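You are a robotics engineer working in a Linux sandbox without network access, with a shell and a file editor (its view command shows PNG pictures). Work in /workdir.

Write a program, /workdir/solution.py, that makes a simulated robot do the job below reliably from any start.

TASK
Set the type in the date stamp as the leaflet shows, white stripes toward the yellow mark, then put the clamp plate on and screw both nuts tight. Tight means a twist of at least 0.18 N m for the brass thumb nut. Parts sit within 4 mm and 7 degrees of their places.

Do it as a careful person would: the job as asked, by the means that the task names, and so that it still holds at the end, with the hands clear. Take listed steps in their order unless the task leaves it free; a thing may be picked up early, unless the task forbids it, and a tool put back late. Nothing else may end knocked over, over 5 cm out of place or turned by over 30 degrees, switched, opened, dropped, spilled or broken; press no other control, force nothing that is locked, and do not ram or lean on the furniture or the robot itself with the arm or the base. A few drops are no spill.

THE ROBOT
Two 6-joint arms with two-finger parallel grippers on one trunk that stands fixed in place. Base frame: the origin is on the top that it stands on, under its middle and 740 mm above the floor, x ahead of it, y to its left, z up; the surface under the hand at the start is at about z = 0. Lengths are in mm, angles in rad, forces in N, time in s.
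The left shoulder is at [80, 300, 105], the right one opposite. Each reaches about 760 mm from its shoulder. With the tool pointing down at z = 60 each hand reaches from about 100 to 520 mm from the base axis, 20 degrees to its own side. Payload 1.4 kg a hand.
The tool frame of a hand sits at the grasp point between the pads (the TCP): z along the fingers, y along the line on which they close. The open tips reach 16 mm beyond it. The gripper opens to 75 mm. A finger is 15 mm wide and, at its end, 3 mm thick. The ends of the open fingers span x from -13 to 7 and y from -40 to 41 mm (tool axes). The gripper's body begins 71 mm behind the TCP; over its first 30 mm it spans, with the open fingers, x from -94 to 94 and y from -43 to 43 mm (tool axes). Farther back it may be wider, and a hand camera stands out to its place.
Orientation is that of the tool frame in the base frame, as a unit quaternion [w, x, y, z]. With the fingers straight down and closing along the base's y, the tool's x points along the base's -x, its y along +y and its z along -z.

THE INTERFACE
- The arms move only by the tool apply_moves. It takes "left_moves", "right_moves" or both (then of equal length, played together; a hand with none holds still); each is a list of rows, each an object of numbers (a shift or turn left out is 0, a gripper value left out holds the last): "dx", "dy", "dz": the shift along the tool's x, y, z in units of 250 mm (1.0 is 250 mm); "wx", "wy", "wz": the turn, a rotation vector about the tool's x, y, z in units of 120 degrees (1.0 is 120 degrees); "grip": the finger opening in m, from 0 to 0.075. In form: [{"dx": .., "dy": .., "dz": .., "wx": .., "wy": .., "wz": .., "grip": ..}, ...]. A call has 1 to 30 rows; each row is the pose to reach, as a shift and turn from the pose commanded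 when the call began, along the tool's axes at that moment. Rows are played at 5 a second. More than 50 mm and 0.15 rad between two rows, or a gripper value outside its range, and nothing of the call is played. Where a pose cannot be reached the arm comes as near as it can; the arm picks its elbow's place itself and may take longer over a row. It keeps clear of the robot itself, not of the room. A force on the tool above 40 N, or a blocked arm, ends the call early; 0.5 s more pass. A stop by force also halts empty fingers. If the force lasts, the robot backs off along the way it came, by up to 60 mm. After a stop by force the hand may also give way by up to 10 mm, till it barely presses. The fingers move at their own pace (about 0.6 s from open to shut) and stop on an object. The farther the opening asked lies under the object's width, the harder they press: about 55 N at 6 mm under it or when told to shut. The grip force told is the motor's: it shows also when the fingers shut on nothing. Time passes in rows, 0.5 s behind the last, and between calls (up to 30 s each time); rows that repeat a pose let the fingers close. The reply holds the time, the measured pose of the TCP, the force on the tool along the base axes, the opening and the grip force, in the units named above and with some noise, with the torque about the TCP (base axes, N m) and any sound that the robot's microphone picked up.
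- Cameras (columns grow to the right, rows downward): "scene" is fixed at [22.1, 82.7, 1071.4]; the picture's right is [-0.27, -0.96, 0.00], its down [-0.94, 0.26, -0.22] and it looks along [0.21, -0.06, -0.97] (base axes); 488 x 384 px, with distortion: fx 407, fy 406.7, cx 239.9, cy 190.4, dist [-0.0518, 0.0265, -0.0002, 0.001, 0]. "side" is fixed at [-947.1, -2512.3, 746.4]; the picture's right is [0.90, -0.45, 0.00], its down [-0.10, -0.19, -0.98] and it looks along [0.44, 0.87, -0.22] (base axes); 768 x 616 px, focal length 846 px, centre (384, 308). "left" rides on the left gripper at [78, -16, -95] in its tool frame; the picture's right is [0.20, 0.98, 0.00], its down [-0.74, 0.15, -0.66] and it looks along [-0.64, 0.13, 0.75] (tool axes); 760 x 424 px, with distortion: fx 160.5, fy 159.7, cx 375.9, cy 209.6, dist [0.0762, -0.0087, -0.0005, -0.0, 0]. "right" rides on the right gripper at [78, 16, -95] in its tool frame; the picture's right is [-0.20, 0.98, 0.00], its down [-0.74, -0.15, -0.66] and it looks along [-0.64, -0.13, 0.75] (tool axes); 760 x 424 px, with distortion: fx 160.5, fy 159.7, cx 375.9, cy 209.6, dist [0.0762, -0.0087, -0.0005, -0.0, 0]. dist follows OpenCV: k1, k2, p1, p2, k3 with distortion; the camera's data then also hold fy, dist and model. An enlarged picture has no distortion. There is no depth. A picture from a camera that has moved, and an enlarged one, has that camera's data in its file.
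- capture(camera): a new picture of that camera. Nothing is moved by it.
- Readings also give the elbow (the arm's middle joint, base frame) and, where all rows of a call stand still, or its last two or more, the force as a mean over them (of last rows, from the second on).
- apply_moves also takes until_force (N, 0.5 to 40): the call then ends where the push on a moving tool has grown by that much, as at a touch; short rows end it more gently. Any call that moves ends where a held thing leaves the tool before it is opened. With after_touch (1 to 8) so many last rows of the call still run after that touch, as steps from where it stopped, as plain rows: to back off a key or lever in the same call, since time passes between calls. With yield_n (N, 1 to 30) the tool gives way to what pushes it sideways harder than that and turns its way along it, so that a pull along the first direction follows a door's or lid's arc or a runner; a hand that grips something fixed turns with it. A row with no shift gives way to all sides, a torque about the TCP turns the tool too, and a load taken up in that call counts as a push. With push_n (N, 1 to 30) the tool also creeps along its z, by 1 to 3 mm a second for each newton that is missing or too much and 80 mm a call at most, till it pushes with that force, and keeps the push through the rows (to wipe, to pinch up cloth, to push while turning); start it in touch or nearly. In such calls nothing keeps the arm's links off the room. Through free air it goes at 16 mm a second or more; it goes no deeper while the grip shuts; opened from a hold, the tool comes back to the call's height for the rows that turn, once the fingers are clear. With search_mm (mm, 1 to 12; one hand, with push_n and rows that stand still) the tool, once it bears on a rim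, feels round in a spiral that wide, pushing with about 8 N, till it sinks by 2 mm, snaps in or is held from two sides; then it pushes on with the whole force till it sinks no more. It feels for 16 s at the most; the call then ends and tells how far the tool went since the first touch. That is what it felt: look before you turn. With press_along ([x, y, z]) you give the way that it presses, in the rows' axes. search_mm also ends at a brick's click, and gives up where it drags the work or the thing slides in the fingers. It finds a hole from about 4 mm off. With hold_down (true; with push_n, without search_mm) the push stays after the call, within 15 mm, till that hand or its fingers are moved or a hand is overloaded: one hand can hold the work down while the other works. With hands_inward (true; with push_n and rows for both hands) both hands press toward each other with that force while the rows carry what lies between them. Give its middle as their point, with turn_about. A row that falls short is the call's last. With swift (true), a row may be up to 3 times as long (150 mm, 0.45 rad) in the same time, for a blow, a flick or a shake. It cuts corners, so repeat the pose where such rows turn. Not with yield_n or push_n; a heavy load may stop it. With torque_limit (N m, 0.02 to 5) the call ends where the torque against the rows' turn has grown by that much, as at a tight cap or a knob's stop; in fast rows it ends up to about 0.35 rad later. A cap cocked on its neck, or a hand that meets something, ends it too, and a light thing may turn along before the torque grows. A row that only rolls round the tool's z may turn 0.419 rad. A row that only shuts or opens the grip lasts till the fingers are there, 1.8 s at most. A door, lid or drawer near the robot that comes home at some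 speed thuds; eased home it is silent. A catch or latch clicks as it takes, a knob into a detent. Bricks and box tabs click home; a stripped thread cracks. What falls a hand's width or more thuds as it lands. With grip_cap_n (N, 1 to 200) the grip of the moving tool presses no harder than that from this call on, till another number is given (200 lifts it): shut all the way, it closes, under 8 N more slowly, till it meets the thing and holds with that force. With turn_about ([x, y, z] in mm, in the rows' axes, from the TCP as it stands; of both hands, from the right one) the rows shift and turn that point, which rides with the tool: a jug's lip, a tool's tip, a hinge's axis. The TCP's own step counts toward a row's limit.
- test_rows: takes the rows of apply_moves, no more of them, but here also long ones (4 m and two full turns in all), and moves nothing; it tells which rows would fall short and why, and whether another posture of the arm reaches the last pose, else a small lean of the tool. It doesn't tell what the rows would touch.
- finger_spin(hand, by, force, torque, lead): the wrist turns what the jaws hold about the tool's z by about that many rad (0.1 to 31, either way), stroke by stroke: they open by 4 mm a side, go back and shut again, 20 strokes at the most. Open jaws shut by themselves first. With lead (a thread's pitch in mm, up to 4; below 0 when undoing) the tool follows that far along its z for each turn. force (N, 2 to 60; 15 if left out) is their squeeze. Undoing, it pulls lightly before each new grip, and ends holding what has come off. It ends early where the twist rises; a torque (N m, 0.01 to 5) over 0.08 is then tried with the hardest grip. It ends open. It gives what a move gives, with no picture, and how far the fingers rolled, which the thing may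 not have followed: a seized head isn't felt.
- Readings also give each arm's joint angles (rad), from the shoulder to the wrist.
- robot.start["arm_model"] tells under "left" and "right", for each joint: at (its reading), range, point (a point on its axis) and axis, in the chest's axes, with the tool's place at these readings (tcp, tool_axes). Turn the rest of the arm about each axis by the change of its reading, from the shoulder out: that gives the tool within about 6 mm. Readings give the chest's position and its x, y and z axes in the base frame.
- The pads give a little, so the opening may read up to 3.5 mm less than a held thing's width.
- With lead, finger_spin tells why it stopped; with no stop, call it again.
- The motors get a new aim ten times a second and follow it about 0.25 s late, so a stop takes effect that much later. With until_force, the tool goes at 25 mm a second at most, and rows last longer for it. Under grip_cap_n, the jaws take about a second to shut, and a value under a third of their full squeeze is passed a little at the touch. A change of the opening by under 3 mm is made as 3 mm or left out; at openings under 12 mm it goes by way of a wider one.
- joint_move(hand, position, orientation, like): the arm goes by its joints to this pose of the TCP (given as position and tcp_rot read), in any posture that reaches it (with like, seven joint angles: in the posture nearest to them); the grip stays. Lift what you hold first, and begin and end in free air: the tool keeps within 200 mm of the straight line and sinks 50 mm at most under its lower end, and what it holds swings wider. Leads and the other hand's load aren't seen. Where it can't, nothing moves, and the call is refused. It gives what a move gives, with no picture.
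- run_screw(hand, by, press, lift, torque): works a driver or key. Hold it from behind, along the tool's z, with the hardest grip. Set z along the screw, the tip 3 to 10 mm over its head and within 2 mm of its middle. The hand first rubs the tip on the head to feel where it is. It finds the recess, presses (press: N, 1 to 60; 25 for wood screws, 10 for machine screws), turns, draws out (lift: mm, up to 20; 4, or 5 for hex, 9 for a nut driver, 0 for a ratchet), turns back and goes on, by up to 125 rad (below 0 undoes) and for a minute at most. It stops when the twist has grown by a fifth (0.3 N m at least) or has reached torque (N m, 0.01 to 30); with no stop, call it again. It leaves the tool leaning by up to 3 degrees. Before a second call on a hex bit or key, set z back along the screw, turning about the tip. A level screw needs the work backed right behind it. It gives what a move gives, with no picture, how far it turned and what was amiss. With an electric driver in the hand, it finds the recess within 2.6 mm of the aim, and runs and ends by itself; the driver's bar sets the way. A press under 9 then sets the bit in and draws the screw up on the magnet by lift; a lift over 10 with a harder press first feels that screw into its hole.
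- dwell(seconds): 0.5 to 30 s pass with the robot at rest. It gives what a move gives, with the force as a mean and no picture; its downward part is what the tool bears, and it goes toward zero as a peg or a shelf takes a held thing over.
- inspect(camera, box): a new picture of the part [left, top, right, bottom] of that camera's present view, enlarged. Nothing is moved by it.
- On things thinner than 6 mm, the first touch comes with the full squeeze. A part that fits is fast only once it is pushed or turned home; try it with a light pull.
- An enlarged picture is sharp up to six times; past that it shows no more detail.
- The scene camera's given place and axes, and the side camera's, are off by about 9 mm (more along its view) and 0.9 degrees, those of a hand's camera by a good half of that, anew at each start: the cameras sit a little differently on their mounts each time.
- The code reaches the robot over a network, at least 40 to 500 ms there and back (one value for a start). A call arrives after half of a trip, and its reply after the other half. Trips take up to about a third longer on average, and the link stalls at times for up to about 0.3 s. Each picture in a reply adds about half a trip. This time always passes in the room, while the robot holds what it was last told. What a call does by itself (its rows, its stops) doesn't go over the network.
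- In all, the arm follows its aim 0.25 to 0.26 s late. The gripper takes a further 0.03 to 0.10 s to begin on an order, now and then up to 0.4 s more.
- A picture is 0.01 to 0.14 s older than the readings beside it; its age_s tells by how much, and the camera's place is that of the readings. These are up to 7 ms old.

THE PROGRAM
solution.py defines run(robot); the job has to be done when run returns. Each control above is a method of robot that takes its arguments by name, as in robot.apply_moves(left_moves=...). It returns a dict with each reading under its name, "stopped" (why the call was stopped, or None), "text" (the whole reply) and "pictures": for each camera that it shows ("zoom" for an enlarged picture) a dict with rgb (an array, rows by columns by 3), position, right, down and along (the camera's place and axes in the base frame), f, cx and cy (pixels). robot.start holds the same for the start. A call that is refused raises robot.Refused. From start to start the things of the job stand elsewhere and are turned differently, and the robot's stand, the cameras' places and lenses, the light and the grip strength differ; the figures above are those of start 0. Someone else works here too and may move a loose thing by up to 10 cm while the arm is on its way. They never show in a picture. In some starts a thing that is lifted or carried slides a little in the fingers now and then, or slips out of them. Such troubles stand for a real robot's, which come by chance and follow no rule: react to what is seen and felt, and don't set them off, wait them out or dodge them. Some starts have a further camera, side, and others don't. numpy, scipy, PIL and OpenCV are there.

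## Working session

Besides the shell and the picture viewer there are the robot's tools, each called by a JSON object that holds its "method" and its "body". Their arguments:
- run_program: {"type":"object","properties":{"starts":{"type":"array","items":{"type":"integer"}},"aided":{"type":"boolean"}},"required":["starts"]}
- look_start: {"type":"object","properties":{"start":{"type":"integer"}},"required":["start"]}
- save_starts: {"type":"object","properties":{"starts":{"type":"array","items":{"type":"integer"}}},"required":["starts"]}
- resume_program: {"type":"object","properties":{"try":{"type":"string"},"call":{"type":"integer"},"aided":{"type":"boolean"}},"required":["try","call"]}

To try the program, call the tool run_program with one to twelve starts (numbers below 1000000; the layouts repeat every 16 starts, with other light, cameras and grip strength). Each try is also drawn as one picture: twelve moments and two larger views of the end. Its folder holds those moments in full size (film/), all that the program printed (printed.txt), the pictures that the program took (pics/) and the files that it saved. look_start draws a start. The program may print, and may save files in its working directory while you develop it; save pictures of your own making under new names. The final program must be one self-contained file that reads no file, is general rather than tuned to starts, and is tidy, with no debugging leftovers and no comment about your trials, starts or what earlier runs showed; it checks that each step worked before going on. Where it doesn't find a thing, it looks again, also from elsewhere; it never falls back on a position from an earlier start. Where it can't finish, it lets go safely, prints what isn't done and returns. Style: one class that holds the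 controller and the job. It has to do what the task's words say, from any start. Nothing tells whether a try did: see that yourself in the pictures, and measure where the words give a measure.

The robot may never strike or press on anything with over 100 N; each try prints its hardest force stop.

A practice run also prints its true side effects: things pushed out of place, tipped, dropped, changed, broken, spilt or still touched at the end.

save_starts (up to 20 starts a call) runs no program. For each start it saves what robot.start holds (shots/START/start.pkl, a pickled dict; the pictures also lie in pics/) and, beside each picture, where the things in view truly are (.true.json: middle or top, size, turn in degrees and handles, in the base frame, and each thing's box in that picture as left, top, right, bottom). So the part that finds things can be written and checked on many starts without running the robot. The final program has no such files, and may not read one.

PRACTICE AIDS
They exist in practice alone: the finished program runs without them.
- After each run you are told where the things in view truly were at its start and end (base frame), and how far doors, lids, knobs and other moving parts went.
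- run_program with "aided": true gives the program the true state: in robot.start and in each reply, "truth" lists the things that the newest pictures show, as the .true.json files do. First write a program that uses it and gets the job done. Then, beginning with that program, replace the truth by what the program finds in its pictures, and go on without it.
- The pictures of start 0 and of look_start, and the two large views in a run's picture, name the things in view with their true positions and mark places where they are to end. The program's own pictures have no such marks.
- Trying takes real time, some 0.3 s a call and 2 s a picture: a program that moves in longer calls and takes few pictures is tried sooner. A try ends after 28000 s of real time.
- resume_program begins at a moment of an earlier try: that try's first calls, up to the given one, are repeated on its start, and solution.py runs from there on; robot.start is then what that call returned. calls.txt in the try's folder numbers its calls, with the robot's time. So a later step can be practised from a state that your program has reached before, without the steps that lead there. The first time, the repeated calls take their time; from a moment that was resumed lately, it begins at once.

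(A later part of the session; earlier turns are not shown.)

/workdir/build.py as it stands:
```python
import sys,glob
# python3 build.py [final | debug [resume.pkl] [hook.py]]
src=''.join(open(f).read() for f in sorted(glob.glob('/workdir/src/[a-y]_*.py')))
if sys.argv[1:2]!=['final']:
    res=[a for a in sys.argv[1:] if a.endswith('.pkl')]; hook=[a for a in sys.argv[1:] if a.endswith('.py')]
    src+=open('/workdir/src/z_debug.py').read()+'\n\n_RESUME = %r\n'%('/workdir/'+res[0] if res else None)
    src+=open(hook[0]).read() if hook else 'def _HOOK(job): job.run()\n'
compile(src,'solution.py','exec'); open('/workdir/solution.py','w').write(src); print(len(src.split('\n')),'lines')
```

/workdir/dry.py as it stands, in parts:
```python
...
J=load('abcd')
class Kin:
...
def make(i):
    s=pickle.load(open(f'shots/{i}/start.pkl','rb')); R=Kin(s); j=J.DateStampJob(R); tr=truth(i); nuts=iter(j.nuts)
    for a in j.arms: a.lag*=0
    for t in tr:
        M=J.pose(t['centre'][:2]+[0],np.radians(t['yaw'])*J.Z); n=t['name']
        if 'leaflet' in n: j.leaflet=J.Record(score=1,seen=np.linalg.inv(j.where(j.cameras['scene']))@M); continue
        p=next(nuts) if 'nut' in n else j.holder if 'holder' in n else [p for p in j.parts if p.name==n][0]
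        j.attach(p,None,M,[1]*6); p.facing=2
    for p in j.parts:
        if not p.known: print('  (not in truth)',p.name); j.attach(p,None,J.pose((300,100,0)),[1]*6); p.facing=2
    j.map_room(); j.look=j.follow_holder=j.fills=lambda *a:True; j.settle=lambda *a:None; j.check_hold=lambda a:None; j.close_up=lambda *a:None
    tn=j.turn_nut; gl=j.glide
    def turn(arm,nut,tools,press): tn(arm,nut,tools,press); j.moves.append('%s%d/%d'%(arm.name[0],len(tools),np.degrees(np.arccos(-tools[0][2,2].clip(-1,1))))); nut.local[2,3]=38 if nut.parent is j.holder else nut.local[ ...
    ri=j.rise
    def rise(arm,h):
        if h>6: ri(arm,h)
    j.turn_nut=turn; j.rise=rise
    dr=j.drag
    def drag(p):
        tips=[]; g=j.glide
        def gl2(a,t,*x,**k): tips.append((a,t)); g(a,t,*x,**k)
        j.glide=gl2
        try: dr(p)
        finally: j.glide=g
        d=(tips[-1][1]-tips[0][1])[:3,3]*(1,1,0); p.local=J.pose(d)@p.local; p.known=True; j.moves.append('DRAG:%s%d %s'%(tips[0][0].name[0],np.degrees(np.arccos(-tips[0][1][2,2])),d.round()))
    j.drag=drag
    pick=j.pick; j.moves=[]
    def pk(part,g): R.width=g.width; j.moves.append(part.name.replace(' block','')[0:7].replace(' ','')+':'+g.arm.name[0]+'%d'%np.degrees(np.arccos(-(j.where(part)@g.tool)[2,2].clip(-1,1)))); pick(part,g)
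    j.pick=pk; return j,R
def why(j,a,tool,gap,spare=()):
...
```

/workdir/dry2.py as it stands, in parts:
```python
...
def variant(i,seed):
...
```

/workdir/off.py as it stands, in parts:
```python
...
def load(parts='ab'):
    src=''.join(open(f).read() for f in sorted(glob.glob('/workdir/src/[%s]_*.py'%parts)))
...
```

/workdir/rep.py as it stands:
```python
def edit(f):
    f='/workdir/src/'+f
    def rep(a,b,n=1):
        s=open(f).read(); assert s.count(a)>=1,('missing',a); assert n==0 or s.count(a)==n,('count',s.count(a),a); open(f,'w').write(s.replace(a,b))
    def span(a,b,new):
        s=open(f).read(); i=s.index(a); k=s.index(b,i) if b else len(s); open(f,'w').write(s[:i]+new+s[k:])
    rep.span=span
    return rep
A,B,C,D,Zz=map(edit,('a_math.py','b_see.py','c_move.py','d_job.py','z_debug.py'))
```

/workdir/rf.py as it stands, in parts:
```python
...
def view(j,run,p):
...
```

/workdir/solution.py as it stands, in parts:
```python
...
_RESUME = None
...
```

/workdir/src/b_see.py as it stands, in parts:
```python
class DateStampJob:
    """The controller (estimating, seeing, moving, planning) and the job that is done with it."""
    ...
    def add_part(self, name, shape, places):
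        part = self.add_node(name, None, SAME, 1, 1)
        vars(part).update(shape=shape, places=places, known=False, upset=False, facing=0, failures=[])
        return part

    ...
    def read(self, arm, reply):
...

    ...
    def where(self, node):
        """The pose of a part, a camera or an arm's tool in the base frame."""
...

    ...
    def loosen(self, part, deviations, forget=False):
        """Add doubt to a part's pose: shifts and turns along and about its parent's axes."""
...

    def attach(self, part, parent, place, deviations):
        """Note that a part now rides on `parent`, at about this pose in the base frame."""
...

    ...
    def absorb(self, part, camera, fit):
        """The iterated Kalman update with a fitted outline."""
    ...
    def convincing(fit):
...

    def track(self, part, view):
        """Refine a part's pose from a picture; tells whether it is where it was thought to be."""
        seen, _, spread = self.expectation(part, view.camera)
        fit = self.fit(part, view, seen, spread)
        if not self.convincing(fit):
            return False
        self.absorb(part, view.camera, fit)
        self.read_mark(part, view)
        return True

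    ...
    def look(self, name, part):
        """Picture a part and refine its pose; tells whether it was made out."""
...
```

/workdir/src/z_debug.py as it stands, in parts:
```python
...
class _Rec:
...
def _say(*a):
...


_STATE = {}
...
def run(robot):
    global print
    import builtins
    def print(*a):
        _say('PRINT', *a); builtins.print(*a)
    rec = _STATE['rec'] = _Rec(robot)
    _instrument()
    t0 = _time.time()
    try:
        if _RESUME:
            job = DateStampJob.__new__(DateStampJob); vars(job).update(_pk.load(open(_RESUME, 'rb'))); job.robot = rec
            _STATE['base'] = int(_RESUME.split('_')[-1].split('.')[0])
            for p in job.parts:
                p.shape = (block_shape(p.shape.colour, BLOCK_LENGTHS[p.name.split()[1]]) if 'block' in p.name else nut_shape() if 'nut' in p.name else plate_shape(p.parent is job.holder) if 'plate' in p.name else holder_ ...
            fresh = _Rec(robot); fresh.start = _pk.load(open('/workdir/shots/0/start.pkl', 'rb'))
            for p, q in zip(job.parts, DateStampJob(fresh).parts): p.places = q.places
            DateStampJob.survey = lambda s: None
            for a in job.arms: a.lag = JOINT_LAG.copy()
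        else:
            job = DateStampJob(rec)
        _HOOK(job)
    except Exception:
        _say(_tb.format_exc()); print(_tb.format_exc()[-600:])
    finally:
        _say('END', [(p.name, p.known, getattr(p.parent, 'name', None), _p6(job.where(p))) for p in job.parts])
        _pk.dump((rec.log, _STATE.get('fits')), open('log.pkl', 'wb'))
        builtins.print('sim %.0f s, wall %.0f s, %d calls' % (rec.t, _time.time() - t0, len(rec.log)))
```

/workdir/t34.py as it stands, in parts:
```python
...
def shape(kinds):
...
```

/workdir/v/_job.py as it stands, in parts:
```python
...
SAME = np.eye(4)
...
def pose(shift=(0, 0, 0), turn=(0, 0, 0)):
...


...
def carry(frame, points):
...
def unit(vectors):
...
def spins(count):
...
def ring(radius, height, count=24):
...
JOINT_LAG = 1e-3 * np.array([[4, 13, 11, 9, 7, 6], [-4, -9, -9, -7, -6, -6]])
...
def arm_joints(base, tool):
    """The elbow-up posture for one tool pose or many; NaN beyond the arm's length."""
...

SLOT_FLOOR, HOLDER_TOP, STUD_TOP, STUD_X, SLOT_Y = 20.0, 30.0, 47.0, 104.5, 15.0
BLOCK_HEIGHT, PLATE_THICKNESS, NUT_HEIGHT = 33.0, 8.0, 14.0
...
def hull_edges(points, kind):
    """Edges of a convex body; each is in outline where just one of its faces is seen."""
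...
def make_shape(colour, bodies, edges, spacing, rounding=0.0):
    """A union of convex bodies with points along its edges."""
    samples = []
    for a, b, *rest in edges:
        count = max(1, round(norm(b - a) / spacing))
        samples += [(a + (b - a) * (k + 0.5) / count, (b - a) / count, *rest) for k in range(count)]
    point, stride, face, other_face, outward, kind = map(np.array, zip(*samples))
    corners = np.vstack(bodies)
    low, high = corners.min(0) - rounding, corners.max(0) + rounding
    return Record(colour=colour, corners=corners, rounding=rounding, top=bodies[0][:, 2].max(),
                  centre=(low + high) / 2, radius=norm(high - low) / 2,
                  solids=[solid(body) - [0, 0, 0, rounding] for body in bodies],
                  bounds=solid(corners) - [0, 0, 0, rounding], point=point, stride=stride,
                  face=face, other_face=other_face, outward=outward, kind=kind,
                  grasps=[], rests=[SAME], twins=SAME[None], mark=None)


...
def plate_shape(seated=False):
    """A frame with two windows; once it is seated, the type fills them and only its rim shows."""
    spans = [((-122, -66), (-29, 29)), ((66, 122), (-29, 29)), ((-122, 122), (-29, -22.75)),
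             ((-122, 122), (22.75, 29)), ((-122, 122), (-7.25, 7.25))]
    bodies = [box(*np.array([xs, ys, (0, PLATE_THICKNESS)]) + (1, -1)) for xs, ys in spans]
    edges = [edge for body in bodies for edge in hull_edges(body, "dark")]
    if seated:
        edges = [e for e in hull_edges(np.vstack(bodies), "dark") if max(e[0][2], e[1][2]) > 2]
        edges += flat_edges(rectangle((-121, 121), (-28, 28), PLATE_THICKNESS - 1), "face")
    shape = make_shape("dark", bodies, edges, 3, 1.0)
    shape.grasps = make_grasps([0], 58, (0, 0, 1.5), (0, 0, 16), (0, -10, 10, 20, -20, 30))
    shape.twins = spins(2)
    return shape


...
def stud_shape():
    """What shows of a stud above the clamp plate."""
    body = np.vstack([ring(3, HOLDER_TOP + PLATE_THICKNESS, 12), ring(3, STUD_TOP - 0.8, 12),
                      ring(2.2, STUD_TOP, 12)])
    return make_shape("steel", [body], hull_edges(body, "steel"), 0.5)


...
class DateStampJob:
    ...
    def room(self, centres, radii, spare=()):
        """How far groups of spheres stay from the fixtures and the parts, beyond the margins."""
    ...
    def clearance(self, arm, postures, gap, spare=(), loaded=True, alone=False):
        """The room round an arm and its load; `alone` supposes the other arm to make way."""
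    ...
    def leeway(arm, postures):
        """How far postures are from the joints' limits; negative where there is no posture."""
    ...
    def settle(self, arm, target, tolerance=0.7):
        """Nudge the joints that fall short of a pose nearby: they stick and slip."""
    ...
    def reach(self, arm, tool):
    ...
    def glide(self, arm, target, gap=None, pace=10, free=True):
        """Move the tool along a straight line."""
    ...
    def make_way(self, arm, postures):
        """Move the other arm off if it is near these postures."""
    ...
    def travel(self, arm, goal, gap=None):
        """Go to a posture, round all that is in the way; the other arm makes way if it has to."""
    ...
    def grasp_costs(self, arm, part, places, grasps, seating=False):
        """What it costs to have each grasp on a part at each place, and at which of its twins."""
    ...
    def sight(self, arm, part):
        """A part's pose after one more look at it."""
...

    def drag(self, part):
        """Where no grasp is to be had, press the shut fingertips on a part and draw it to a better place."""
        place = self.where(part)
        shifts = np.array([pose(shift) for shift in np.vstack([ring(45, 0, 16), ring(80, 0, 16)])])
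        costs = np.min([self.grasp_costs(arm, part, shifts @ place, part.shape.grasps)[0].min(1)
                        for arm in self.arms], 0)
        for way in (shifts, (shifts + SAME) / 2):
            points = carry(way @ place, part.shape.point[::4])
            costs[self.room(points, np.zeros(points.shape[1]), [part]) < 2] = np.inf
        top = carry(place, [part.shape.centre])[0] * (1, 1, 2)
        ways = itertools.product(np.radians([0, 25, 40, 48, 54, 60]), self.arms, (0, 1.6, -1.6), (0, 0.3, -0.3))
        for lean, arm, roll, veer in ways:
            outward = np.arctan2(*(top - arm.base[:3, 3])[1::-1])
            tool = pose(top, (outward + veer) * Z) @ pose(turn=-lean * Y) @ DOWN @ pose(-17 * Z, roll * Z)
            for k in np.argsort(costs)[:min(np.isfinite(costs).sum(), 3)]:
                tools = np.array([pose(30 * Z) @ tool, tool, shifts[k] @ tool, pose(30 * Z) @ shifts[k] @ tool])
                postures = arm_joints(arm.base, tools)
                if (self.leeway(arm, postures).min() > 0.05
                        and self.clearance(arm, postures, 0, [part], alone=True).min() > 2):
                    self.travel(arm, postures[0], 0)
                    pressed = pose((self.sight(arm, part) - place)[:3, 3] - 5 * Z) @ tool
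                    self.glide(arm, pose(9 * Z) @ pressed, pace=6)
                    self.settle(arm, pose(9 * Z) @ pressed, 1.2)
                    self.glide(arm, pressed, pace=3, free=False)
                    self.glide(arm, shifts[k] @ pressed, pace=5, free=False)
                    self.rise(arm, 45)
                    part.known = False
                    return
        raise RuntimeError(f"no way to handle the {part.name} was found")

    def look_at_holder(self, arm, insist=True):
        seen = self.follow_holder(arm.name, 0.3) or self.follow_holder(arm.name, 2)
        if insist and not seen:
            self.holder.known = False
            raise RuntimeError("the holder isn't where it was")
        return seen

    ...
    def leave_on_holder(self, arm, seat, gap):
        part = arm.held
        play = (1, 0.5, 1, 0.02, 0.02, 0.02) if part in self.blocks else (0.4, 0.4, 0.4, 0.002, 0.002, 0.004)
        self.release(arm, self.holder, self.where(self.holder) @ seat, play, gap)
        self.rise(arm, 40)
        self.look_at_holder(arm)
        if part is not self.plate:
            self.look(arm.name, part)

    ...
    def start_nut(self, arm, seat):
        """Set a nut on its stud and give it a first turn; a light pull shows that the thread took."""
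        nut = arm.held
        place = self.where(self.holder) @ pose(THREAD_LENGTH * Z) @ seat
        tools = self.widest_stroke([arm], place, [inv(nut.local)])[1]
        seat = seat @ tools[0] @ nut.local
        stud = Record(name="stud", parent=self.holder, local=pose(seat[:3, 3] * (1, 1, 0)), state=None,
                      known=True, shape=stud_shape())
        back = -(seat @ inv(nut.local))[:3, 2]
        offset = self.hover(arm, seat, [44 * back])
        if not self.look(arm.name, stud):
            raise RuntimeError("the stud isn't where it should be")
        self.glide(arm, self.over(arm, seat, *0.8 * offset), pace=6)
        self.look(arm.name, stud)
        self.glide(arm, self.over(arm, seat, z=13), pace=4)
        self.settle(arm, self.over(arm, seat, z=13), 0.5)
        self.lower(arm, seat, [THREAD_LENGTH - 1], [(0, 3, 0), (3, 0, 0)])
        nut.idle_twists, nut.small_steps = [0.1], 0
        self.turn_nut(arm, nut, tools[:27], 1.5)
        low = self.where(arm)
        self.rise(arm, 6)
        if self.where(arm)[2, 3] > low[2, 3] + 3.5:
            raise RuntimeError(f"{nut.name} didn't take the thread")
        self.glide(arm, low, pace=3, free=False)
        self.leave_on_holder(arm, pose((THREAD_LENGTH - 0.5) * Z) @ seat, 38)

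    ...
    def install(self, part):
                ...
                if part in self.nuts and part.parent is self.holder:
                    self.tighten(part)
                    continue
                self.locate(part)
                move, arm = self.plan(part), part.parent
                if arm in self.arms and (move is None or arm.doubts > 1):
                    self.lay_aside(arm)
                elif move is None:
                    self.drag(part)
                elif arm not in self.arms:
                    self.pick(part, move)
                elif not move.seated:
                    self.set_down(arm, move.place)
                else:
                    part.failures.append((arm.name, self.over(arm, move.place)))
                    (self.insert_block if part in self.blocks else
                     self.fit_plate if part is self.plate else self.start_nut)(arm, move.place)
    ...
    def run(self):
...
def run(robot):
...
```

```bash
cd /workdir; cat > e3.py <<'EOF'
from rep import *
A('20.0, 30.0, 47.0, 104.5, 15.0','20.0, 30.0, 47.0, 104.0, 15.0')
A('''        edges = [e for e in hull_edges(np.vstack(bodies), "dark") if max(e[0][2], e[1][2]) > 2]
''','''        edges = [(a, b, *rest) for a, b, *rest in hull_edges(np.vstack(bodies), "dark")
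                 if max(a[2], b[2]) > 2 or a[0] == b[0]]    # the long sides are mirrored in the holder
''')
A('''grasps=[], rests=[SAME], twins=SAME[None], mark=None)''','''grasps=[], rests=[SAME], twins=SAME[None], mark=None, guesses=[SAME])''')
A('''    return make_shape("steel", [body], hull_edges(body, "steel"), 0.5)
''','''    shape = make_shape("steel", [body], hull_edges(body, "steel"), 0.5)
    shape.guesses += [pose(shift) for shift in ring(2.5, 0, 6)]
    return shape
''')
B('''        fit = self.fit(part, view, seen, spread)
        if not self.convincing(fit):
            return False
        self.absorb(part, view.camera, fit)
''','''        fits = [self.fit(part, view, seen @ guess, spread) for guess in part.shape.guesses]
        fits = [fit for fit in fits if self.convincing(fit)]
        if not fits:
            return False
        self.absorb(part, view.camera, max(fits, key=lambda fit: fit.support * fit.share ** 0.3))
''')
B('upset=False, facing=0, failures=[])','upset=False, facing=0, failures=[],\n                          shoves=0)')
D('else (0.4, 0.4, 0.4, 0.002, 0.002, 0.004)','else (0.6, 0.6, 0.4, 0.002, 0.002, 0.005)')
D('''        if not self.look(arm.name, stud):
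''','''        self.loosen(self.holder, (1, 1, 0, 0, 0, 0))
        if not self.look(arm.name, stud):
''')
D.span('''    def drag(self, part):''','''    def look_at_holder''','''    def shoving_tools(self, part, way):
        """Costs and poses for shut fingers that move a part this way: from behind, or pressed on its top."""
        corners = carry(self.where(part), part.shape.corners)
        centre = carry(self.where(part), [part.shape.centre])[0]
        behind = centre * (1, 1, 0) + way * (((corners - centre) @ way).min() - 5)
        options = []
        for lean in np.radians([0, 25, -25, 40, -40, 50, -50, 56, -56, 61, -61]):
            height = 3 + 10 * np.cos(lean) + 3 * abs(np.sin(lean))
            options.append((lean ** 2, pose(behind + height * Z, np.arctan2(way[1], way[0]) * Z)
                            @ pose(turn=(np.pi + lean) * X) @ pose((-5, 0, -6))))
        for spin, lean in itertools.product(spins(8), np.radians([0, 25, 40])):
            options.append((lean ** 2 + (3 if part.shoves % 3 < 2 else -3),
                            pose(centre * (1, 1, 2) - 4 * Z) @ spin @ pose(turn=(np.pi - lean) * Y) @ pose(-16 * Z)))
        return map(np.array, zip(*options))

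    def plan_shove(self, part):
        """An arm, its tool's pose and a shift that bring a part to where it can be gripped."""
        place = self.where(part)
        shifts = np.vstack([ring(distance, 0, 32) for distance in (45, 75, 105)])
        places = np.array([pose(shift) @ place for shift in shifts])
        costs = norm(shifts, axis=1) / 200 + np.min(
            [self.grasp_costs(arm, part, places, part.shape.grasps)[0].min(1) for arm in self.arms], 0)
        for share in (0.3, 0.65, 1):
            points = carry(place, part.shape.point[::4]) + share * shifts[:, None]
            costs[self.room(points, np.zeros(points.shape[1]), [part]) < 2] = np.inf
        best = Record(cost=np.inf)
        for k, arm in itertools.product(np.flatnonzero(np.isfinite(costs)), self.arms):
            extra, tools = self.shoving_tools(part, unit(shifts[k]))
            steps = [pose(share * shifts[k] + height * Z) for share, height in
                     ((0, 42), (0, 0), (0.5, 0), (1, 0), (1, 30))]
            postures = arm_joints(arm.base, np.array(steps)[:, None] @ tools)
            fit = (self.leeway(arm, postures).min(0) > 0.05) & (costs[k] + extra < best.cost)
            if fit.any():
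                fit[fit] = self.clearance(arm, postures[:, fit], 0, [part], alone=True).min(0) > 1.5
            if fit.any():
                choice = np.where(fit, extra, np.inf).argmin()
                best = Record(cost=costs[k] + extra[choice], arm=arm, tool=tools[choice], shift=shifts[k])
        if best.cost == np.inf:
            raise RuntimeError(f"no way to handle the {part.name} was found")
        return best.arm, best.tool, best.shift

    def shove(self, part):
        """Where no grasp is to be had, move a part over the table to a better place."""
        arm, tool, shift = self.plan_shove(part)
        place = self.where(part)
        part.shoves += 1
        self.make_way(arm, [self.reach(arm, pose(shift) @ tool)])
        self.travel(arm, self.reach(arm, pose(42 * Z) @ tool), 0)
        tool = pose((self.sight(arm, part) - place)[:3, 3]) @ tool
        self.glide(arm, pose(12 * Z) @ tool, pace=6)
        self.settle(arm, pose(12 * Z) @ tool, 1.5)
        self.glide(arm, tool, pace=4, free=False)
        part.known = False
        self.glide(arm, pose(shift) @ tool, pace=5, free=False)
        self.rise(arm, 50)

''')
D('self.drag(part)','self.shove(part)')
Zz("'drag'","'shove'")
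EOF
python3 e3.py; python3 - <<'EOF'
s=open('/workdir/dry.py').read()
s=s.replace("dr=j.drag","dr=j.shove").replace("j.drag=drag","j.shove=drag").replace("d=(tips[-1][1]-tips[0][1])[:3,3]*(1,1,0);","d=(tips[-1][1]-tips[0][1])[:3,3]*(1,1,0); side=abs(tips[-1][1][:3,0]@J.unit(d)-1)<1e-4 and tips[-1][1][2,3]<22; d=d-5*J.unit(d)*side;").replace("'DRAG:%s%d %s'%(","('PUSH' if side else 'DRAG')+':%s%d %s'%(")
open('/workdir/dry.py','w').write(s)
EOF
python3 dry.py 3 7 & python3 dry2.py 19 20; python3 dry2.py 35 36; python3 dry2.py 0 3; wait
```

```text
The type is set and both nuts are tight.
3 sim 458 cpu 26 21 redday:l0 redmon:r24 redmon:l0 redyea:l24 redyea:l0 redwor:r42 redwor:l0 blueda:l0 bluemo:r12 bluemo:l0 PUSH:r50 [-14.  69.   0.] blueye:l42 blueye:l0 bluewo:l12 clampp:r20 nut1:r0 r27/0 l35/0 nut2:l0 l27/0 l36/0
Trouble: no way to handle the blue year block was found.
Trouble: no way to handle the blue year block was found.
Trouble: no way to handle the blue year block was found.
Trouble: no way to handle the blue year block was found.
Trouble: no way to handle the blue year block was found.
Trouble: no way to handle the blue year block was found.
Trouble: no way to handle the blue year block was found.
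Trouble: no way to handle the blue year block was found.
Trouble: no way to handle the blue year block was found.
Giving up: the blue year block isn't in its place.
Not done: blue year block, blue word block, clamp plate, nut 1, nut 2.
# 19 3 sim 266 cpu 44 holder [364.  87.] 88.0 9 redday:l0 redmon:r11 redmon:l0 redyea:r24 redyea:l0 redwor:r34 redwor:l0 blueda:l0 bluemo:l11
Trouble: no way to handle the blue year block was found.
Trouble: no way to handle the blue year block was found.
Trouble: no way to handle the blue year block was found.
Trouble: no way to handle the blue year block was found.
Trouble: no way to handle the blue year block was found.
Trouble: no way to handle the blue year block was found.
Trouble: no way to handle the blue year block was found.
Trouble: no way to handle the blue year block was found.
Trouble: no way to handle the blue year block was found.
Giving up: the blue year block isn't in its place.
Not done: blue year block, blue word block, clamp plate, nut 1, nut 2.
# 35 3 sim 262 cpu 33 holder [366.  83.] 87.0 9 redday:l0 redmon:r42 redmon:l0 redyea:r24 redyea:l0 redwor:r34 redwor:l0 blueda:l11 bluemo:l11
The type is set and both nuts are tight.
# 0 0 sim 462 cpu 15 holder [ 347. -100.] 23.0 22 redday:r0 redmon:l11 redmon:r0 redyea:r42 redyea:r0 redwor:l11 blueda:r0 bluemo:r0 bluemo:r0 blueye:l0 blueye:r0 bluewo:r24 bluewo:r0 PUSH:r25 [-39.  58.   0.] clampp:l19 clampp:r0 nut1:r0 r27/0 r35/0 nut2:r12 r27/12 r27/11
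The type is set and both nuts are tight.
# 1 1 sim 413 cpu 15 holder [ 278. -109.] -4.0 19 redday:r0 redmon:r11 redmon:r0 redyea:r0 redwor:r0 blueda:r11 bluemo:r0 bluemo:r0 blueye:r0 bluewo:r12 bluewo:r0 PUSH:l24 [-15. -37.   0.] clampp:r19 nut1:l0 l27/0 r36/0 nut2:r0 r27/0 r35/0
Trouble: no way to handle the nut 1 was found.
Trouble: no way to handle the nut 1 was found.
Trouble: no way to handle the nut 1 was found.
Trouble: no way to handle the nut 1 was found.
Trouble: no way to handle the nut 1 was found.
Trouble: no way to handle the nut 1 was found.
Trouble: no way to handle the nut 1 was found.
Trouble: no way to handle the nut 1 was found.
Trouble: no way to handle the nut 1 was found.
Giving up: the nut 1 isn't in its place.
Not done: nut 1, nut 2.
7 sim 318 cpu 85 12 redday:r0 redmon:l24 redyea:l24 redwor:r42 redwor:r0 blueda:l11 bluemo:r12 bluemo:r11 blueye:l42 blueye:r11 bluewo:r0 clampp:r0
Trouble: no way to handle the blue day block was found.
Trouble: no way to handle the blue day block was found.
Trouble: no way to handle the blue day block was found.
Trouble: no way to handle the blue day block was found.
Trouble: no way to handle the blue day block was found.
Trouble: no way to handle the blue day block was found.
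Trouble: no way to handle the blue day block was found.
Trouble: no way to handle the blue day block was found.
Trouble: no way to handle the blue day block was found.
Giving up: the blue day block isn't in its place.
Not done: blue day block, blue month block, blue year block, blue word block, clamp plate, nut 1, nut 2.
# 2 2 sim 114 cpu 10 holder [346. 108.] -138.0 4 redday:l11 redmon:l0 redyea:l12 redwor:l0
```

```bash
cd /workdir; cat > t35.py <<'EOF'
from dry import *
j,R=make(7)
for p in j.blocks+[j.plate]: j.attach(p,j.holder,j.where(j.holder)@p.places[0],[1]*6)
part=j.nuts[0]; place=j.where(part); print(place[:3,3])
shifts=np.vstack([J.ring(d,0,32) for d in (45,75,105)]); places=np.array([J.pose(s)@place for s in shifts])
c=np.min([j.grasp_costs(a,part,places,part.shape.grasps)[0].min(1) for a in j.arms],0)
for k in np.flatnonzero(np.isfinite(c)):
    if k<64 and k%2: continue
    ex,tools=j.shoving_tools(part,J.unit(shifts[k])); out=[]
    for a in j.arms:
        steps=[J.pose(s*shifts[k]+h*J.Z) for s,h in ((0,42),(0,0),(0.5,0),(1,0),(1,30))]
        q=J.arm_joints(a.base,np.array(steps)[:,None]@tools); lw=j.leeway(a,q)
        for t in np.flatnonzero(lw.min(0)>-0.2):
            out.append((a.name,int(t),lw[:,t].round(2),j.clearance(a,q[:,t],0,[part],alone=True).round(0)))
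    print(shifts[k].round(),c[k].round(2),*out[:3])
print(j.arms[0].lowest,j.arms[0].highest)
EOF
python3 t35.py
```

```text
[722. -10.   0.]
[-58.  87.   0.] 0.96 ('right', 10, array([-0.07,  0.06,  0.33,  0.46,  0.43]), array([-6., -6., -3.,  2.,  3.]))
[-74.  74.   0.] 0.91
[-87.  58.   0.] 0.9
[-97.  40.   0.] 0.9
[-103.   20.    0.] 0.91
[-105.    0.    0.] 0.92
[-103.  -20.    0.] 0.9
[-97. -40.   0.] 0.9
[-87. -58.   0.] 0.9
[-74. -74.   0.] 0.9
[-58. -87.   0.] 1.02
[-3.02 -1.54 -1.08 -1.54 -1.54 -2.06] [2.58 2.06 1.48 1.54 1.54 2.06]
```

```bash
cd /workdir; cat > e3.py <<'EOF'
from rep import *
D.span('''    def plan_shove(self, part):''','''    def look_at_holder''','''    def plan_shove(self, part):
        """An arm, its tool's pose and a shift that bring a part to where it can be gripped, or nearer."""
        place = self.where(part)
        shifts = np.vstack([ring(distance, 0, 32) for distance in (45, 75, 105)])
        places = np.array([pose(shift) @ place for shift in shifts])
        distances = np.min([norm((np.r_[places, [place]] - arm.base)[:, :2, 3], axis=1) for arm in self.arms], 0)
        gains = distances[-1] - np.maximum(distances[:-1], 450)
        costs = np.where(gains > 15, 8 - gains / 25, np.inf)
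        for arm in self.arms:
            costs = np.minimum(costs, self.grasp_costs(arm, part, places, part.shape.grasps)[0].min(1))
        costs += norm(shifts, axis=1) / 200
        for share in (0.3, 0.65, 1):
            points = carry(place, part.shape.point[::4]) + share * shifts[:, None]
            costs[self.room(points, np.zeros(points.shape[1]), [part]) < 2] = np.inf
        best = Record(cost=np.inf)
        for k, arm in itertools.product(np.argsort(costs)[:np.isfinite(costs).sum()], self.arms):
            extra, tools = self.shoving_tools(part, unit(shifts[k]))
            stages = [tools @ pose(-42 * Z), *(pose(share * shifts[k]) @ tools for share in (0, 0.5, 1))]
            postures = arm_joints(arm.base, np.array(stages))
            fit = (self.leeway(arm, postures).min(0) > 0.05) & (costs[k] + extra < best.cost)
            if fit.any():
                fit[fit] = self.clearance(arm, postures[:, fit], 0, [part], alone=True).min(0) > 1.5
            if fit.any():
                choice = np.where(fit, extra, np.inf).argmin()
                best = Record(cost=costs[k] + extra[choice], arm=arm, tool=tools[choice], shift=shifts[k])
        if best.cost == np.inf:
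            raise RuntimeError(f"no way to handle the {part.name} was found")
        return best.arm, best.tool, best.shift

    def shove(self, part):
        """Where no grasp is to be had, move a part over the table to a better place."""
        arm, tool, shift = self.plan_shove(part)
        place = self.where(part)
        part.shoves += 1
        self.make_way(arm, [self.reach(arm, pose(shift) @ tool)])
        self.travel(arm, self.reach(arm, tool @ pose(-42 * Z)), 0)
        tool = pose((self.sight(arm, part) - place)[:3, 3]) @ tool
        self.settle(arm, tool @ pose(-36 * Z), 1.5)
        self.glide(arm, tool @ pose(-12 * Z), pace=8)
        self.glide(arm, tool, pace=4, free=False)
        part.known = False
        self.glide(arm, pose(shift) @ tool, pace=5, free=False)
        self.rise(arm, 50)

''')
EOF
python3 e3.py; sed -i 's/d=(tips\[-1\]\[1\]-tips\[0\]\[1\])/d=(tips[-1][1]-tips[-2][1])/' dry.py; (python3 dry.py 3 7 | uniq -c) & (python3 dry2.py 19 20; python3 dry2.py 35 36; python3 dry2.py 2 3) | uniq -c; wait
```

```text
      1 The type is set and both nuts are tight.
      1 3 sim 454 cpu 26 21 redday:l0 redmon:r24 redmon:l0 redyea:l24 redyea:l0 redwor:r42 redwor:l0 blueda:l0 bluemo:r12 bluemo:l0 PUSH:r50 [-14.  69.   0.] blueye:l42 blueye:l0 bluewo:l12 clampp:r20 nut1:r0 r27/0 l35/0 nut2:l0 l27/0 l36/0
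      1 The type is set and both nuts are tight.
      1 7 sim 464 cpu 49 21 redday:r0 redmon:l24 redyea:l24 redwor:r42 redwor:r0 blueda:l11 bluemo:r12 bluemo:r11 blueye:l42 blueye:r11 bluewo:r0 clampp:r0 PUSH:l60 [-38. -92.   0.] PUSH:r55 [-14. -69.   0.] nut1:r42 nut1:r0 r27/0 l35/0 nut2:r24 r18/23 r18/24
      9 Trouble: no way to handle the blue year block was found.
      1 Giving up: the blue year block isn't in its place.
      1 Not done: blue year block, blue word block, clamp plate, nut 1, nut 2.
      1 # 19 3 sim 266 cpu 47 holder [364.  87.] 88.0 9 redday:l0 redmon:r11 redmon:l0 redyea:r24 redyea:l0 redwor:r34 redwor:l0 blueda:l0 bluemo:l11
      9 Trouble: no way to handle the blue year block was found.
      1 Giving up: the blue year block isn't in its place.
      1 Not done: blue year block, blue word block, clamp plate, nut 1, nut 2.
      1 # 35 3 sim 262 cpu 29 holder [366.  83.] 87.0 9 redday:l0 redmon:r42 redmon:l0 redyea:r24 redyea:l0 redwor:r34 redwor:l0 blueda:l11 bluemo:l11
      1 The type is set and both nuts are tight.
      1 # 2 2 sim 388 cpu 4 holder [346. 108.] -138.0 18 redday:l11 redmon:l0 redyea:l12 redwor:l0 PUSH:l50 [-27.  65.   0.] blueda:l42 blueda:l0 bluemo:l11 blueye:l24 blueye:l0 bluewo:l0 clampp:l0 nut1:l0 l27/0 l35/0 nut2:l0 l27/0 l35/0
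```

```bash
cd /workdir; cat > t35.py <<'EOF'
import sys; sys.argv=[sys.argv[0],'0','0']
from dry2 import *
for seed in (19,35):
    tr=variant(3,seed); dry.truth=lambda k:tr; j,R=make(3)
    for p in j.blocks[:6]: j.attach(p,j.holder,j.where(j.holder)@p.places[0],[1]*6)
    part=j.blocks[6]; place=j.where(part); L=j.where(j.cameras['scene'])@j.leaflet.seen
    print(place[:3,3],np.degrees(np.arctan2(place[1,0],place[0,0])),'in leaflet frame',(J.inv(L)@place)[:3,3],'leaflet',L[:3,3],np.degrees(np.arctan2(L[1,0],L[0,0])))
    shifts=np.vstack([J.ring(d,0,32) for d in (45,75,105)]); places=np.array([J.pose(s)@place for s in shifts])
    c=np.min([j.grasp_costs(a,part,places,part.shape.grasps)[0].min(1) for a in j.arms],0)
    for k in range(32,64,2):
        ex,tools=j.shoving_tools(part,J.unit(shifts[k])); out=[]
        pts=J.carry(place,part.shape.point[::4])+shifts[k]
        for a in j.arms:
            st=[tools@J.pose(-42*J.Z),*(J.pose(s*shifts[k])@tools for s in (0,.5,1))]
            q=J.arm_joints(a.base,np.array(st)); lw=j.leeway(a,q)
            for t in np.flatnonzero(lw.min(0)>0.05):
                out.append((a.name,int(t),j.clearance(a,q[:,t],0,[part],alone=True).round(0),why(j,a,st[1][t],0,[part])[1][:1]))
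        print(shifts[k].round(),c[k].round(2),j.room(pts,np.zeros(len(pts)),[part]).round(),*out[:2])
EOF
python3 t35.py | cut -c1-230
```

```text
[717.93 -77.33   0.  ] 152.44854719982408 in leaflet frame [-308.6  -375.67   -0.  ] leaflet [ 349.46 -394.5     0.  ] 170.1241632906486
[75.  0.  0.] inf 71.0
[69. 29.  0.] inf 82.0
[53. 53.  0.] inf 102.0
[29. 69.  0.] inf 129.0
[ 0. 75.  0.] inf 158.0 ('right', 6, array([-3., -6., -3., -2.]), ['leaflet -5.8 (sphere 56)']) ('right', 8, array([-3., -5., -3., -0.]), ['leaflet -5.1 (sphere 56)'])
[-29.  69.   0.] inf 137.0 ('right', 6, array([-11., -13.,  -9.,  -5.]), ['leaflet -13.3 (sphere 56)']) ('right', 8, array([-10., -12.,  -8.,  -5.]), ['leaflet -12.3 (sphere 56)'])
[-53.  53.   0.] inf 118.0
[-69.  29.   0.] inf 109.0
[-75.   0.   0.] inf 111.0
[-69. -29.   0.] inf 115.0
[-53. -53.   0.] inf 138.0
[-29. -69.   0.] inf 156.0
[ -0. -75.   0.] inf 132.0 ('right', 9, array([ 6.,  2.,  1., -1.]), ['leaflet 2.2 (sphere 56)'])
[ 29. -69.   0.] inf 105.0 ('right', 5, array([ 3.,  1., -2., -6.]), ['leaflet 0.8 (sphere 56)']) ('right', 7, array([ 3.,  1., -2., -5.]), ['leaflet 1.4 (sphere 56)'])
[ 53. -53.   0.] inf 84.0 ('right', 7, array([ -3.,  -3.,  -7., -12.]), ['leaflet -3.0 (sphere 56)']) ('right', 9, array([ -4.,  -3.,  -7., -11.]), ['leaflet -3.3 (sphere 56)'])
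[ 69. -29.   0.] inf 72.0
[715.67 -91.15   0.  ] 83.86849593006053 in leaflet frame [-308.6  -375.67   -0.  ] leaflet [ 338.77 -398.26    0.  ] 168.57667911036637
[75.  0.  0.] inf 71.0
[69. 29.  0.] inf 83.0
[53. 53.  0.] inf 104.0
[29. 69.  0.] inf 131.0
[ 0. 75.  0.] inf 133.0 ('right', 6, array([-5., -7., -5., -3.]), ['leaflet -7.5 (sphere 56)']) ('right', 8, array([-5., -7., -4., -2.]), ['leaflet -6.9 (sphere 56)'])
[-29.  69.   0.] inf 105.0 ('right', 6, array([-12., -15., -10.,  -7.]), ['leaflet -14.6 (sphere 56)']) ('right', 8, array([-12., -14., -10.,  -6.]), ['leaflet -13.8 (sphere 56)'])
[-53.  53.   0.] inf 83.0
[-69.  29.   0.] 1.43 79.0
[-75.   0.   0.] 1.24 104.0
[-69. -29.   0.] inf 124.0
[-53. -53.   0.] inf 144.0
[-29. -69.   0.] inf 151.0
[ -0. -75.   0.] inf 130.0 ('right', 7, array([ 5.,  0., -0., -2.]), ['leaflet 0.3 (sphere 56)']) ('right', 9, array([ 5.,  1.,  0., -2.]), ['leaflet 1.6 (sphere 56)'])
[ 29. -69.   0.] inf 103.0 ('right', 5, array([ 1., -0., -4., -7.]), ['leaflet -0.4 (sphere 56)']) ('right', 7, array([ 1.,  0., -3., -7.]), ['leaflet 0.0 (sphere 56)'])
[ 53. -53.   0.] inf 83.0 ('right', 5, array([ -5.,  -5.,  -9., -14.]), ['leaflet -4.7 (sphere 56)']) ('right', 7, array([ -5.,  -5.,  -9., -13.]), ['leaflet -4.8 (sphere 56)'])
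[ 69. -29.   0.] inf 71.0
```

```bash
cd /workdir; cat > e3.py <<'EOF'
from rep import *
Zz('''            job = DateStampJob.__new__(DateStampJob); vars(job).update(_pk.load(open(_RESUME, 'rb'))); job.robot = rec
            _STATE['base'] = int(_RESUME.split('_')[-1].split('.')[0])
            for p in job.parts:
''','''            ck = min(_RESUME, key=lambda f: sum(norm(np.subtract(a.angles, robot.start[a.name + '_joint angles'])) for a in _pk.load(open(f, 'rb'))['arms']))
            job = DateStampJob.__new__(DateStampJob); vars(job).update(_pk.load(open(ck, 'rb'))); job.robot = rec
            _STATE['base'] = int(ck.split('_')[-1].split('.')[0]); _STATE['ck'] = ck; _say('RESUMED', ck)
            for p in job.parts:
                vars(p).setdefault('shoves', 0)
''')
Zz('''            for a in job.arms: a.lag = JOINT_LAG.copy()
''','')
s=open('/workdir/build.py').read().replace("%('/workdir/'+res[0] if res else None)","%['/workdir/'+r for r in res]"); open('/workdir/build.py','w').write(s)
EOF
python3 e3.py; grep "INSTALL nut" runs/033_start92/trace.txt runs/033_start87/trace.txt | cut -c1-90; cat > hooks/h23.py <<'EOF'
def _HOOK(job):
    job.set_type = lambda: None
    job.run()
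EOF
python3 build.py debug runs/033_start87/ck_415.pkl runs/033_start92/ck_321.pkl hooks/h23.py
```

```text
runs/033_start92/trace.txt: 321 p135  323.1 INSTALL nut 1 call 321 offsets [array([-1.9, -
runs/033_start87/trace.txt: 415 p150  417.0 INSTALL nut 1 call 415 offsets [array([-0.1,  
2065 lines
```

{"method": "resume_program", "body": {"try": "033_start87", "call": 415}}

```text
start 87: the program ran to its end; ended at 417 s after 0 calls; force stops 0; side effects: none; picture: runs/034_start87/film.png
truly, at the start (base frame, mm): type holder middle [383.0, -32.0, 24.0], turned -178.0 degrees; red word block middle [651.0, -168.0, 17.0], turned 151.0 degrees; red day block middle [194.0, -153.0, 17.0], turned -83.0 degrees; red month block middle [497.0, 130.0, 17.0], turned 163.0 degrees; red year block middle [91.0, 24.0, 17.0], turned 91.0 degrees; blue word block middle [304.0, -192.0, 17.0], turned -168.0 degrees; blue day block middle [317.0, 137.0, 17.0], turned 40.0 degrees; blue month block middle [-11.0, -107.0, 17.0], turned -124.0 degrees; blue year block middle [634.0, 89.0, 17.0], turned -45.0 degrees; clamp plate middle [414.0, -128.0, 4.0], turned -179.0 degrees; brass thumb nut middle [722.0, -10.0, 7.0], turned -40.0 degrees; brass thumb nut middle [206.0, -30.0, 7.0], turned 167.0 degrees; date stamp leaflet middle [383.0, -343.0, 133.0], turned -177.0 degrees
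truly, at the end (base frame, mm): type holder middle [383.0, -32.0, 24.0], turned -178.0 degrees; red word block middle [342.0, -49.0, 37.0], turned -178.0 degrees; red day block middle [375.0, -47.0, 37.0], turned -178.0 degrees; red month block middle [399.0, -46.0, 37.0], turned -178.0 degrees; red year block middle [431.0, -45.0, 37.0], turned -178.0 degrees; blue word block middle [341.0, -19.0, 37.0], turned -178.0 degrees; blue day block middle [374.0, -17.0, 37.0], turned -178.0 degrees; blue month block middle [398.0, -16.0, 37.0], turned -178.0 degrees; blue year block middle [430.0, -15.0, 37.0], turned -178.0 degrees; clamp plate middle [382.0, -33.0, 34.0], turned -178.0 degrees; brass thumb nut middle [722.0, -10.0, 7.0], turned -40.0 degrees; brass thumb nut middle [206.0, -30.0, 7.0], turned 167.0 degrees; date stamp leaflet middle [383.0, -343.0, 133.0], turned -177.0 degrees
_HOOK(job)
    ~~~~~^^^^^
  File "solution.py", line 2064, in _HOOK
    job.run()
    ~~~~~~~^^
  File "solution.py", line 1934, in run
    self.install(part)
    ~~~~~~~~~~~~^^^^^^
  File "solution.py", line 1992, in f
    if before: before(self, *a, **k)
               ~~~~~~^^^^^^^^^^^^^^^
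  File "solution.py", line 2023, in checkpoint
    _pk.dump({k: v for k, v in vars(self).items() if k != 'robot'}, open('ck_%d.pkl' % n, 'wb'))
    ~~~~~~~~^^^^^^^^^^^^^^^^^^^^^^^^^^^^^^^^^^^^^^^^^^^^^^^^^^^^^^^^^^^^^^^^^^^^^^^^^^^^^^^^^^^^
AttributeError: Can't get local object '_HOOK.<locals>.<lambda>'

sim 0 s, wall 0 s, 0 calls
```

{"method": "resume_program", "body": {"try": "033_start92", "call": 321}}

```text
start 92: the program ran to its end; ended at 323 s after 0 calls; force stops 0; side effects: none; picture: runs/035_start92/film.png
truly, at the start (base frame, mm): type holder middle [116.0, -144.0, 24.0], turned 172.0 degrees; red word block middle [150.0, -6.0, 17.0], turned 123.0 degrees; red day block middle [168.0, -221.0, 17.0], turned 119.0 degrees; red month block middle [135.0, 120.0, 17.0], turned 163.0 degrees; red year block middle [235.0, -321.0, 17.0], turned -62.0 degrees; blue word block middle [345.0, -209.0, 17.0], turned -148.0 degrees; blue day block middle [316.0, 261.0, 17.0], turned -150.0 degrees; blue month block middle [203.0, 108.0, 17.0], turned 71.0 degrees; blue year block middle [228.0, 457.0, 17.0], turned -54.0 degrees; clamp plate middle [281.0, 87.0, 4.0], turned 82.0 degrees; brass thumb nut middle [390.0, 326.0, 7.0], turned -111.0 degrees; brass thumb nut middle [284.0, -128.0, 7.0], turned 15.0 degrees; date stamp leaflet middle [529.0, 50.0, 133.0], turned -90.0 degrees
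truly, at the end (base frame, mm): type holder middle [116.0, -144.0, 24.0], turned 172.0 degrees; red word block middle [73.0, -154.0, 37.0], turned 172.0 degrees; red day block middle [106.0, -158.0, 37.0], turned 172.0 degrees; red month block middle [129.0, -161.0, 37.0], turned 172.0 degrees; red year block middle [161.0, -166.0, 37.0], turned 172.0 degrees; blue word block middle [77.0, -124.0, 37.0], turned 173.0 degrees; blue day block middle [110.0, -128.0, 37.0], turned 172.0 degrees; blue month block middle [133.0, -132.0, 37.0], turned 172.0 degrees; blue year block middle [165.0, -136.0, 37.0], turned 172.0 degrees; clamp plate middle [116.0, -145.0, 34.0], turned -8.0 degrees; brass thumb nut middle [390.0, 326.0, 7.0], turned -111.0 degrees; brass thumb nut middle [284.0, -128.0, 7.0], turned 15.0 degrees; date stamp leaflet middle [529.0, 50.0, 133.0], turned -90.0 degrees
_HOOK(job)
    ~~~~~^^^^^
  File "solution.py", line 2064, in _HOOK
    job.run()
    ~~~~~~~^^
  File "solution.py", line 1934, in run
    self.install(part)
    ~~~~~~~~~~~~^^^^^^
  File "solution.py", line 1992, in f
    if before: before(self, *a, **k)
               ~~~~~~^^^^^^^^^^^^^^^
  File "solution.py", line 2023, in checkpoint
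    _pk.dump({k: v for k, v in vars(self).items() if k != 'robot'}, open('ck_%d.pkl' % n, 'wb'))
    ~~~~~~~~^^^^^^^^^^^^^^^^^^^^^^^^^^^^^^^^^^^^^^^^^^^^^^^^^^^^^^^^^^^^^^^^^^^^^^^^^^^^^^^^^^^^
AttributeError: Can't get local object '_HOOK.<locals>.<lambda>'

sim 0 s, wall 0 s, 0 calls
```

```bash
cd /workdir; cat > hooks/h23.py <<'EOF'
def _HOOK(job):
    DateStampJob.set_type = lambda s: None
    job.run()
EOF
python3 build.py debug runs/033_start87/ck_415.pkl runs/033_start92/ck_321.pkl hooks/h23.py
```

```text
2065 lines
```

{"method": "resume_program", "body": {"try": "033_start87", "call": 415}}

```text
start 87: the program ran to its end; ended at 1009 s after 339 calls; force stops 0; side effects: none; picture: runs/036_start87/film.png
truly, at the start (base frame, mm): type holder middle [383.0, -32.0, 24.0], turned -178.0 degrees; red word block middle [651.0, -168.0, 17.0], turned 151.0 degrees; red day block middle [194.0, -153.0, 17.0], turned -83.0 degrees; red month block middle [497.0, 130.0, 17.0], turned 163.0 degrees; red year block middle [91.0, 24.0, 17.0], turned 91.0 degrees; blue word block middle [304.0, -192.0, 17.0], turned -168.0 degrees; blue day block middle [317.0, 137.0, 17.0], turned 40.0 degrees; blue month block middle [-11.0, -107.0, 17.0], turned -124.0 degrees; blue year block middle [634.0, 89.0, 17.0], turned -45.0 degrees; clamp plate middle [414.0, -128.0, 4.0], turned -179.0 degrees; brass thumb nut middle [722.0, -10.0, 7.0], turned -40.0 degrees; brass thumb nut middle [206.0, -30.0, 7.0], turned 167.0 degrees; date stamp leaflet middle [383.0, -343.0, 133.0], turned -177.0 degrees
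truly, at the end (base frame, mm): type holder middle [383.0, -32.0, 24.0], turned -177.0 degrees; red word block middle [342.0, -49.0, 37.0], turned -177.0 degrees; red day block middle [375.0, -48.0, 37.0], turned -177.0 degrees; red month block middle [398.0, -47.0, 37.0], turned -177.0 degrees; red year block middle [430.0, -45.0, 37.0], turned -178.0 degrees; blue word block middle [341.0, -20.0, 37.0], turned -178.0 degrees; blue day block middle [374.0, -18.0, 37.0], turned -178.0 degrees; blue month block middle [398.0, -17.0, 37.0], turned -177.0 degrees; blue year block middle [430.0, -15.0, 37.0], turned -177.0 degrees; clamp plate middle [382.0, -33.0, 34.0], turned -177.0 degrees; brass thumb nut middle [279.0, -37.0, 45.0], turned 144.0 degrees; brass thumb nut middle [487.0, -28.0, 45.0], turned 131.0 degrees; date stamp leaflet middle [383.0, -343.0, 133.0], turned -177.0 degrees
The type is set and both nuts are tight.
sim 1009 s, wall 890 s, 339 calls
```

{"method": "resume_program", "body": {"try": "033_start92", "call": 321}}

```text
start 92: the program ran to its end; ended at 848 s after 269 calls; force stops 0; side effects: none; picture: runs/037_start92/film.png
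truly, at the start (base frame, mm): type holder middle [116.0, -144.0, 24.0], turned 172.0 degrees; red word block middle [150.0, -6.0, 17.0], turned 123.0 degrees; red day block middle [168.0, -221.0, 17.0], turned 119.0 degrees; red month block middle [135.0, 120.0, 17.0], turned 163.0 degrees; red year block middle [235.0, -321.0, 17.0], turned -62.0 degrees; blue word block middle [345.0, -209.0, 17.0], turned -148.0 degrees; blue day block middle [316.0, 261.0, 17.0], turned -150.0 degrees; blue month block middle [203.0, 108.0, 17.0], turned 71.0 degrees; blue year block middle [228.0, 457.0, 17.0], turned -54.0 degrees; clamp plate middle [281.0, 87.0, 4.0], turned 82.0 degrees; brass thumb nut middle [390.0, 326.0, 7.0], turned -111.0 degrees; brass thumb nut middle [284.0, -128.0, 7.0], turned 15.0 degrees; date stamp leaflet middle [529.0, 50.0, 133.0], turned -90.0 degrees
truly, at the end (base frame, mm): type holder middle [117.0, -144.0, 24.0], turned 172.0 degrees; red word block middle [74.0, -153.0, 37.0], turned 172.0 degrees; red day block middle [106.0, -158.0, 37.0], turned 172.0 degrees; red month block middle [129.0, -161.0, 37.0], turned 172.0 degrees; red year block middle [161.0, -165.0, 37.0], turned 172.0 degrees; blue word block middle [78.0, -124.0, 37.0], turned 172.0 degrees; blue day block middle [110.0, -128.0, 37.0], turned 172.0 degrees; blue month block middle [134.0, -132.0, 37.0], turned 172.0 degrees; blue year block middle [165.0, -136.0, 37.0], turned 172.0 degrees; clamp plate middle [117.0, -145.0, 34.0], turned -8.0 degrees; brass thumb nut middle [14.0, -130.0, 45.0], turned 108.0 degrees; brass thumb nut middle [220.0, -159.0, 45.0], turned -149.0 degrees; date stamp leaflet middle [529.0, 50.0, 133.0], turned -90.0 degrees
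The type is set and both nuts are tight.
sim 848 s, wall 678 s, 269 calls
```

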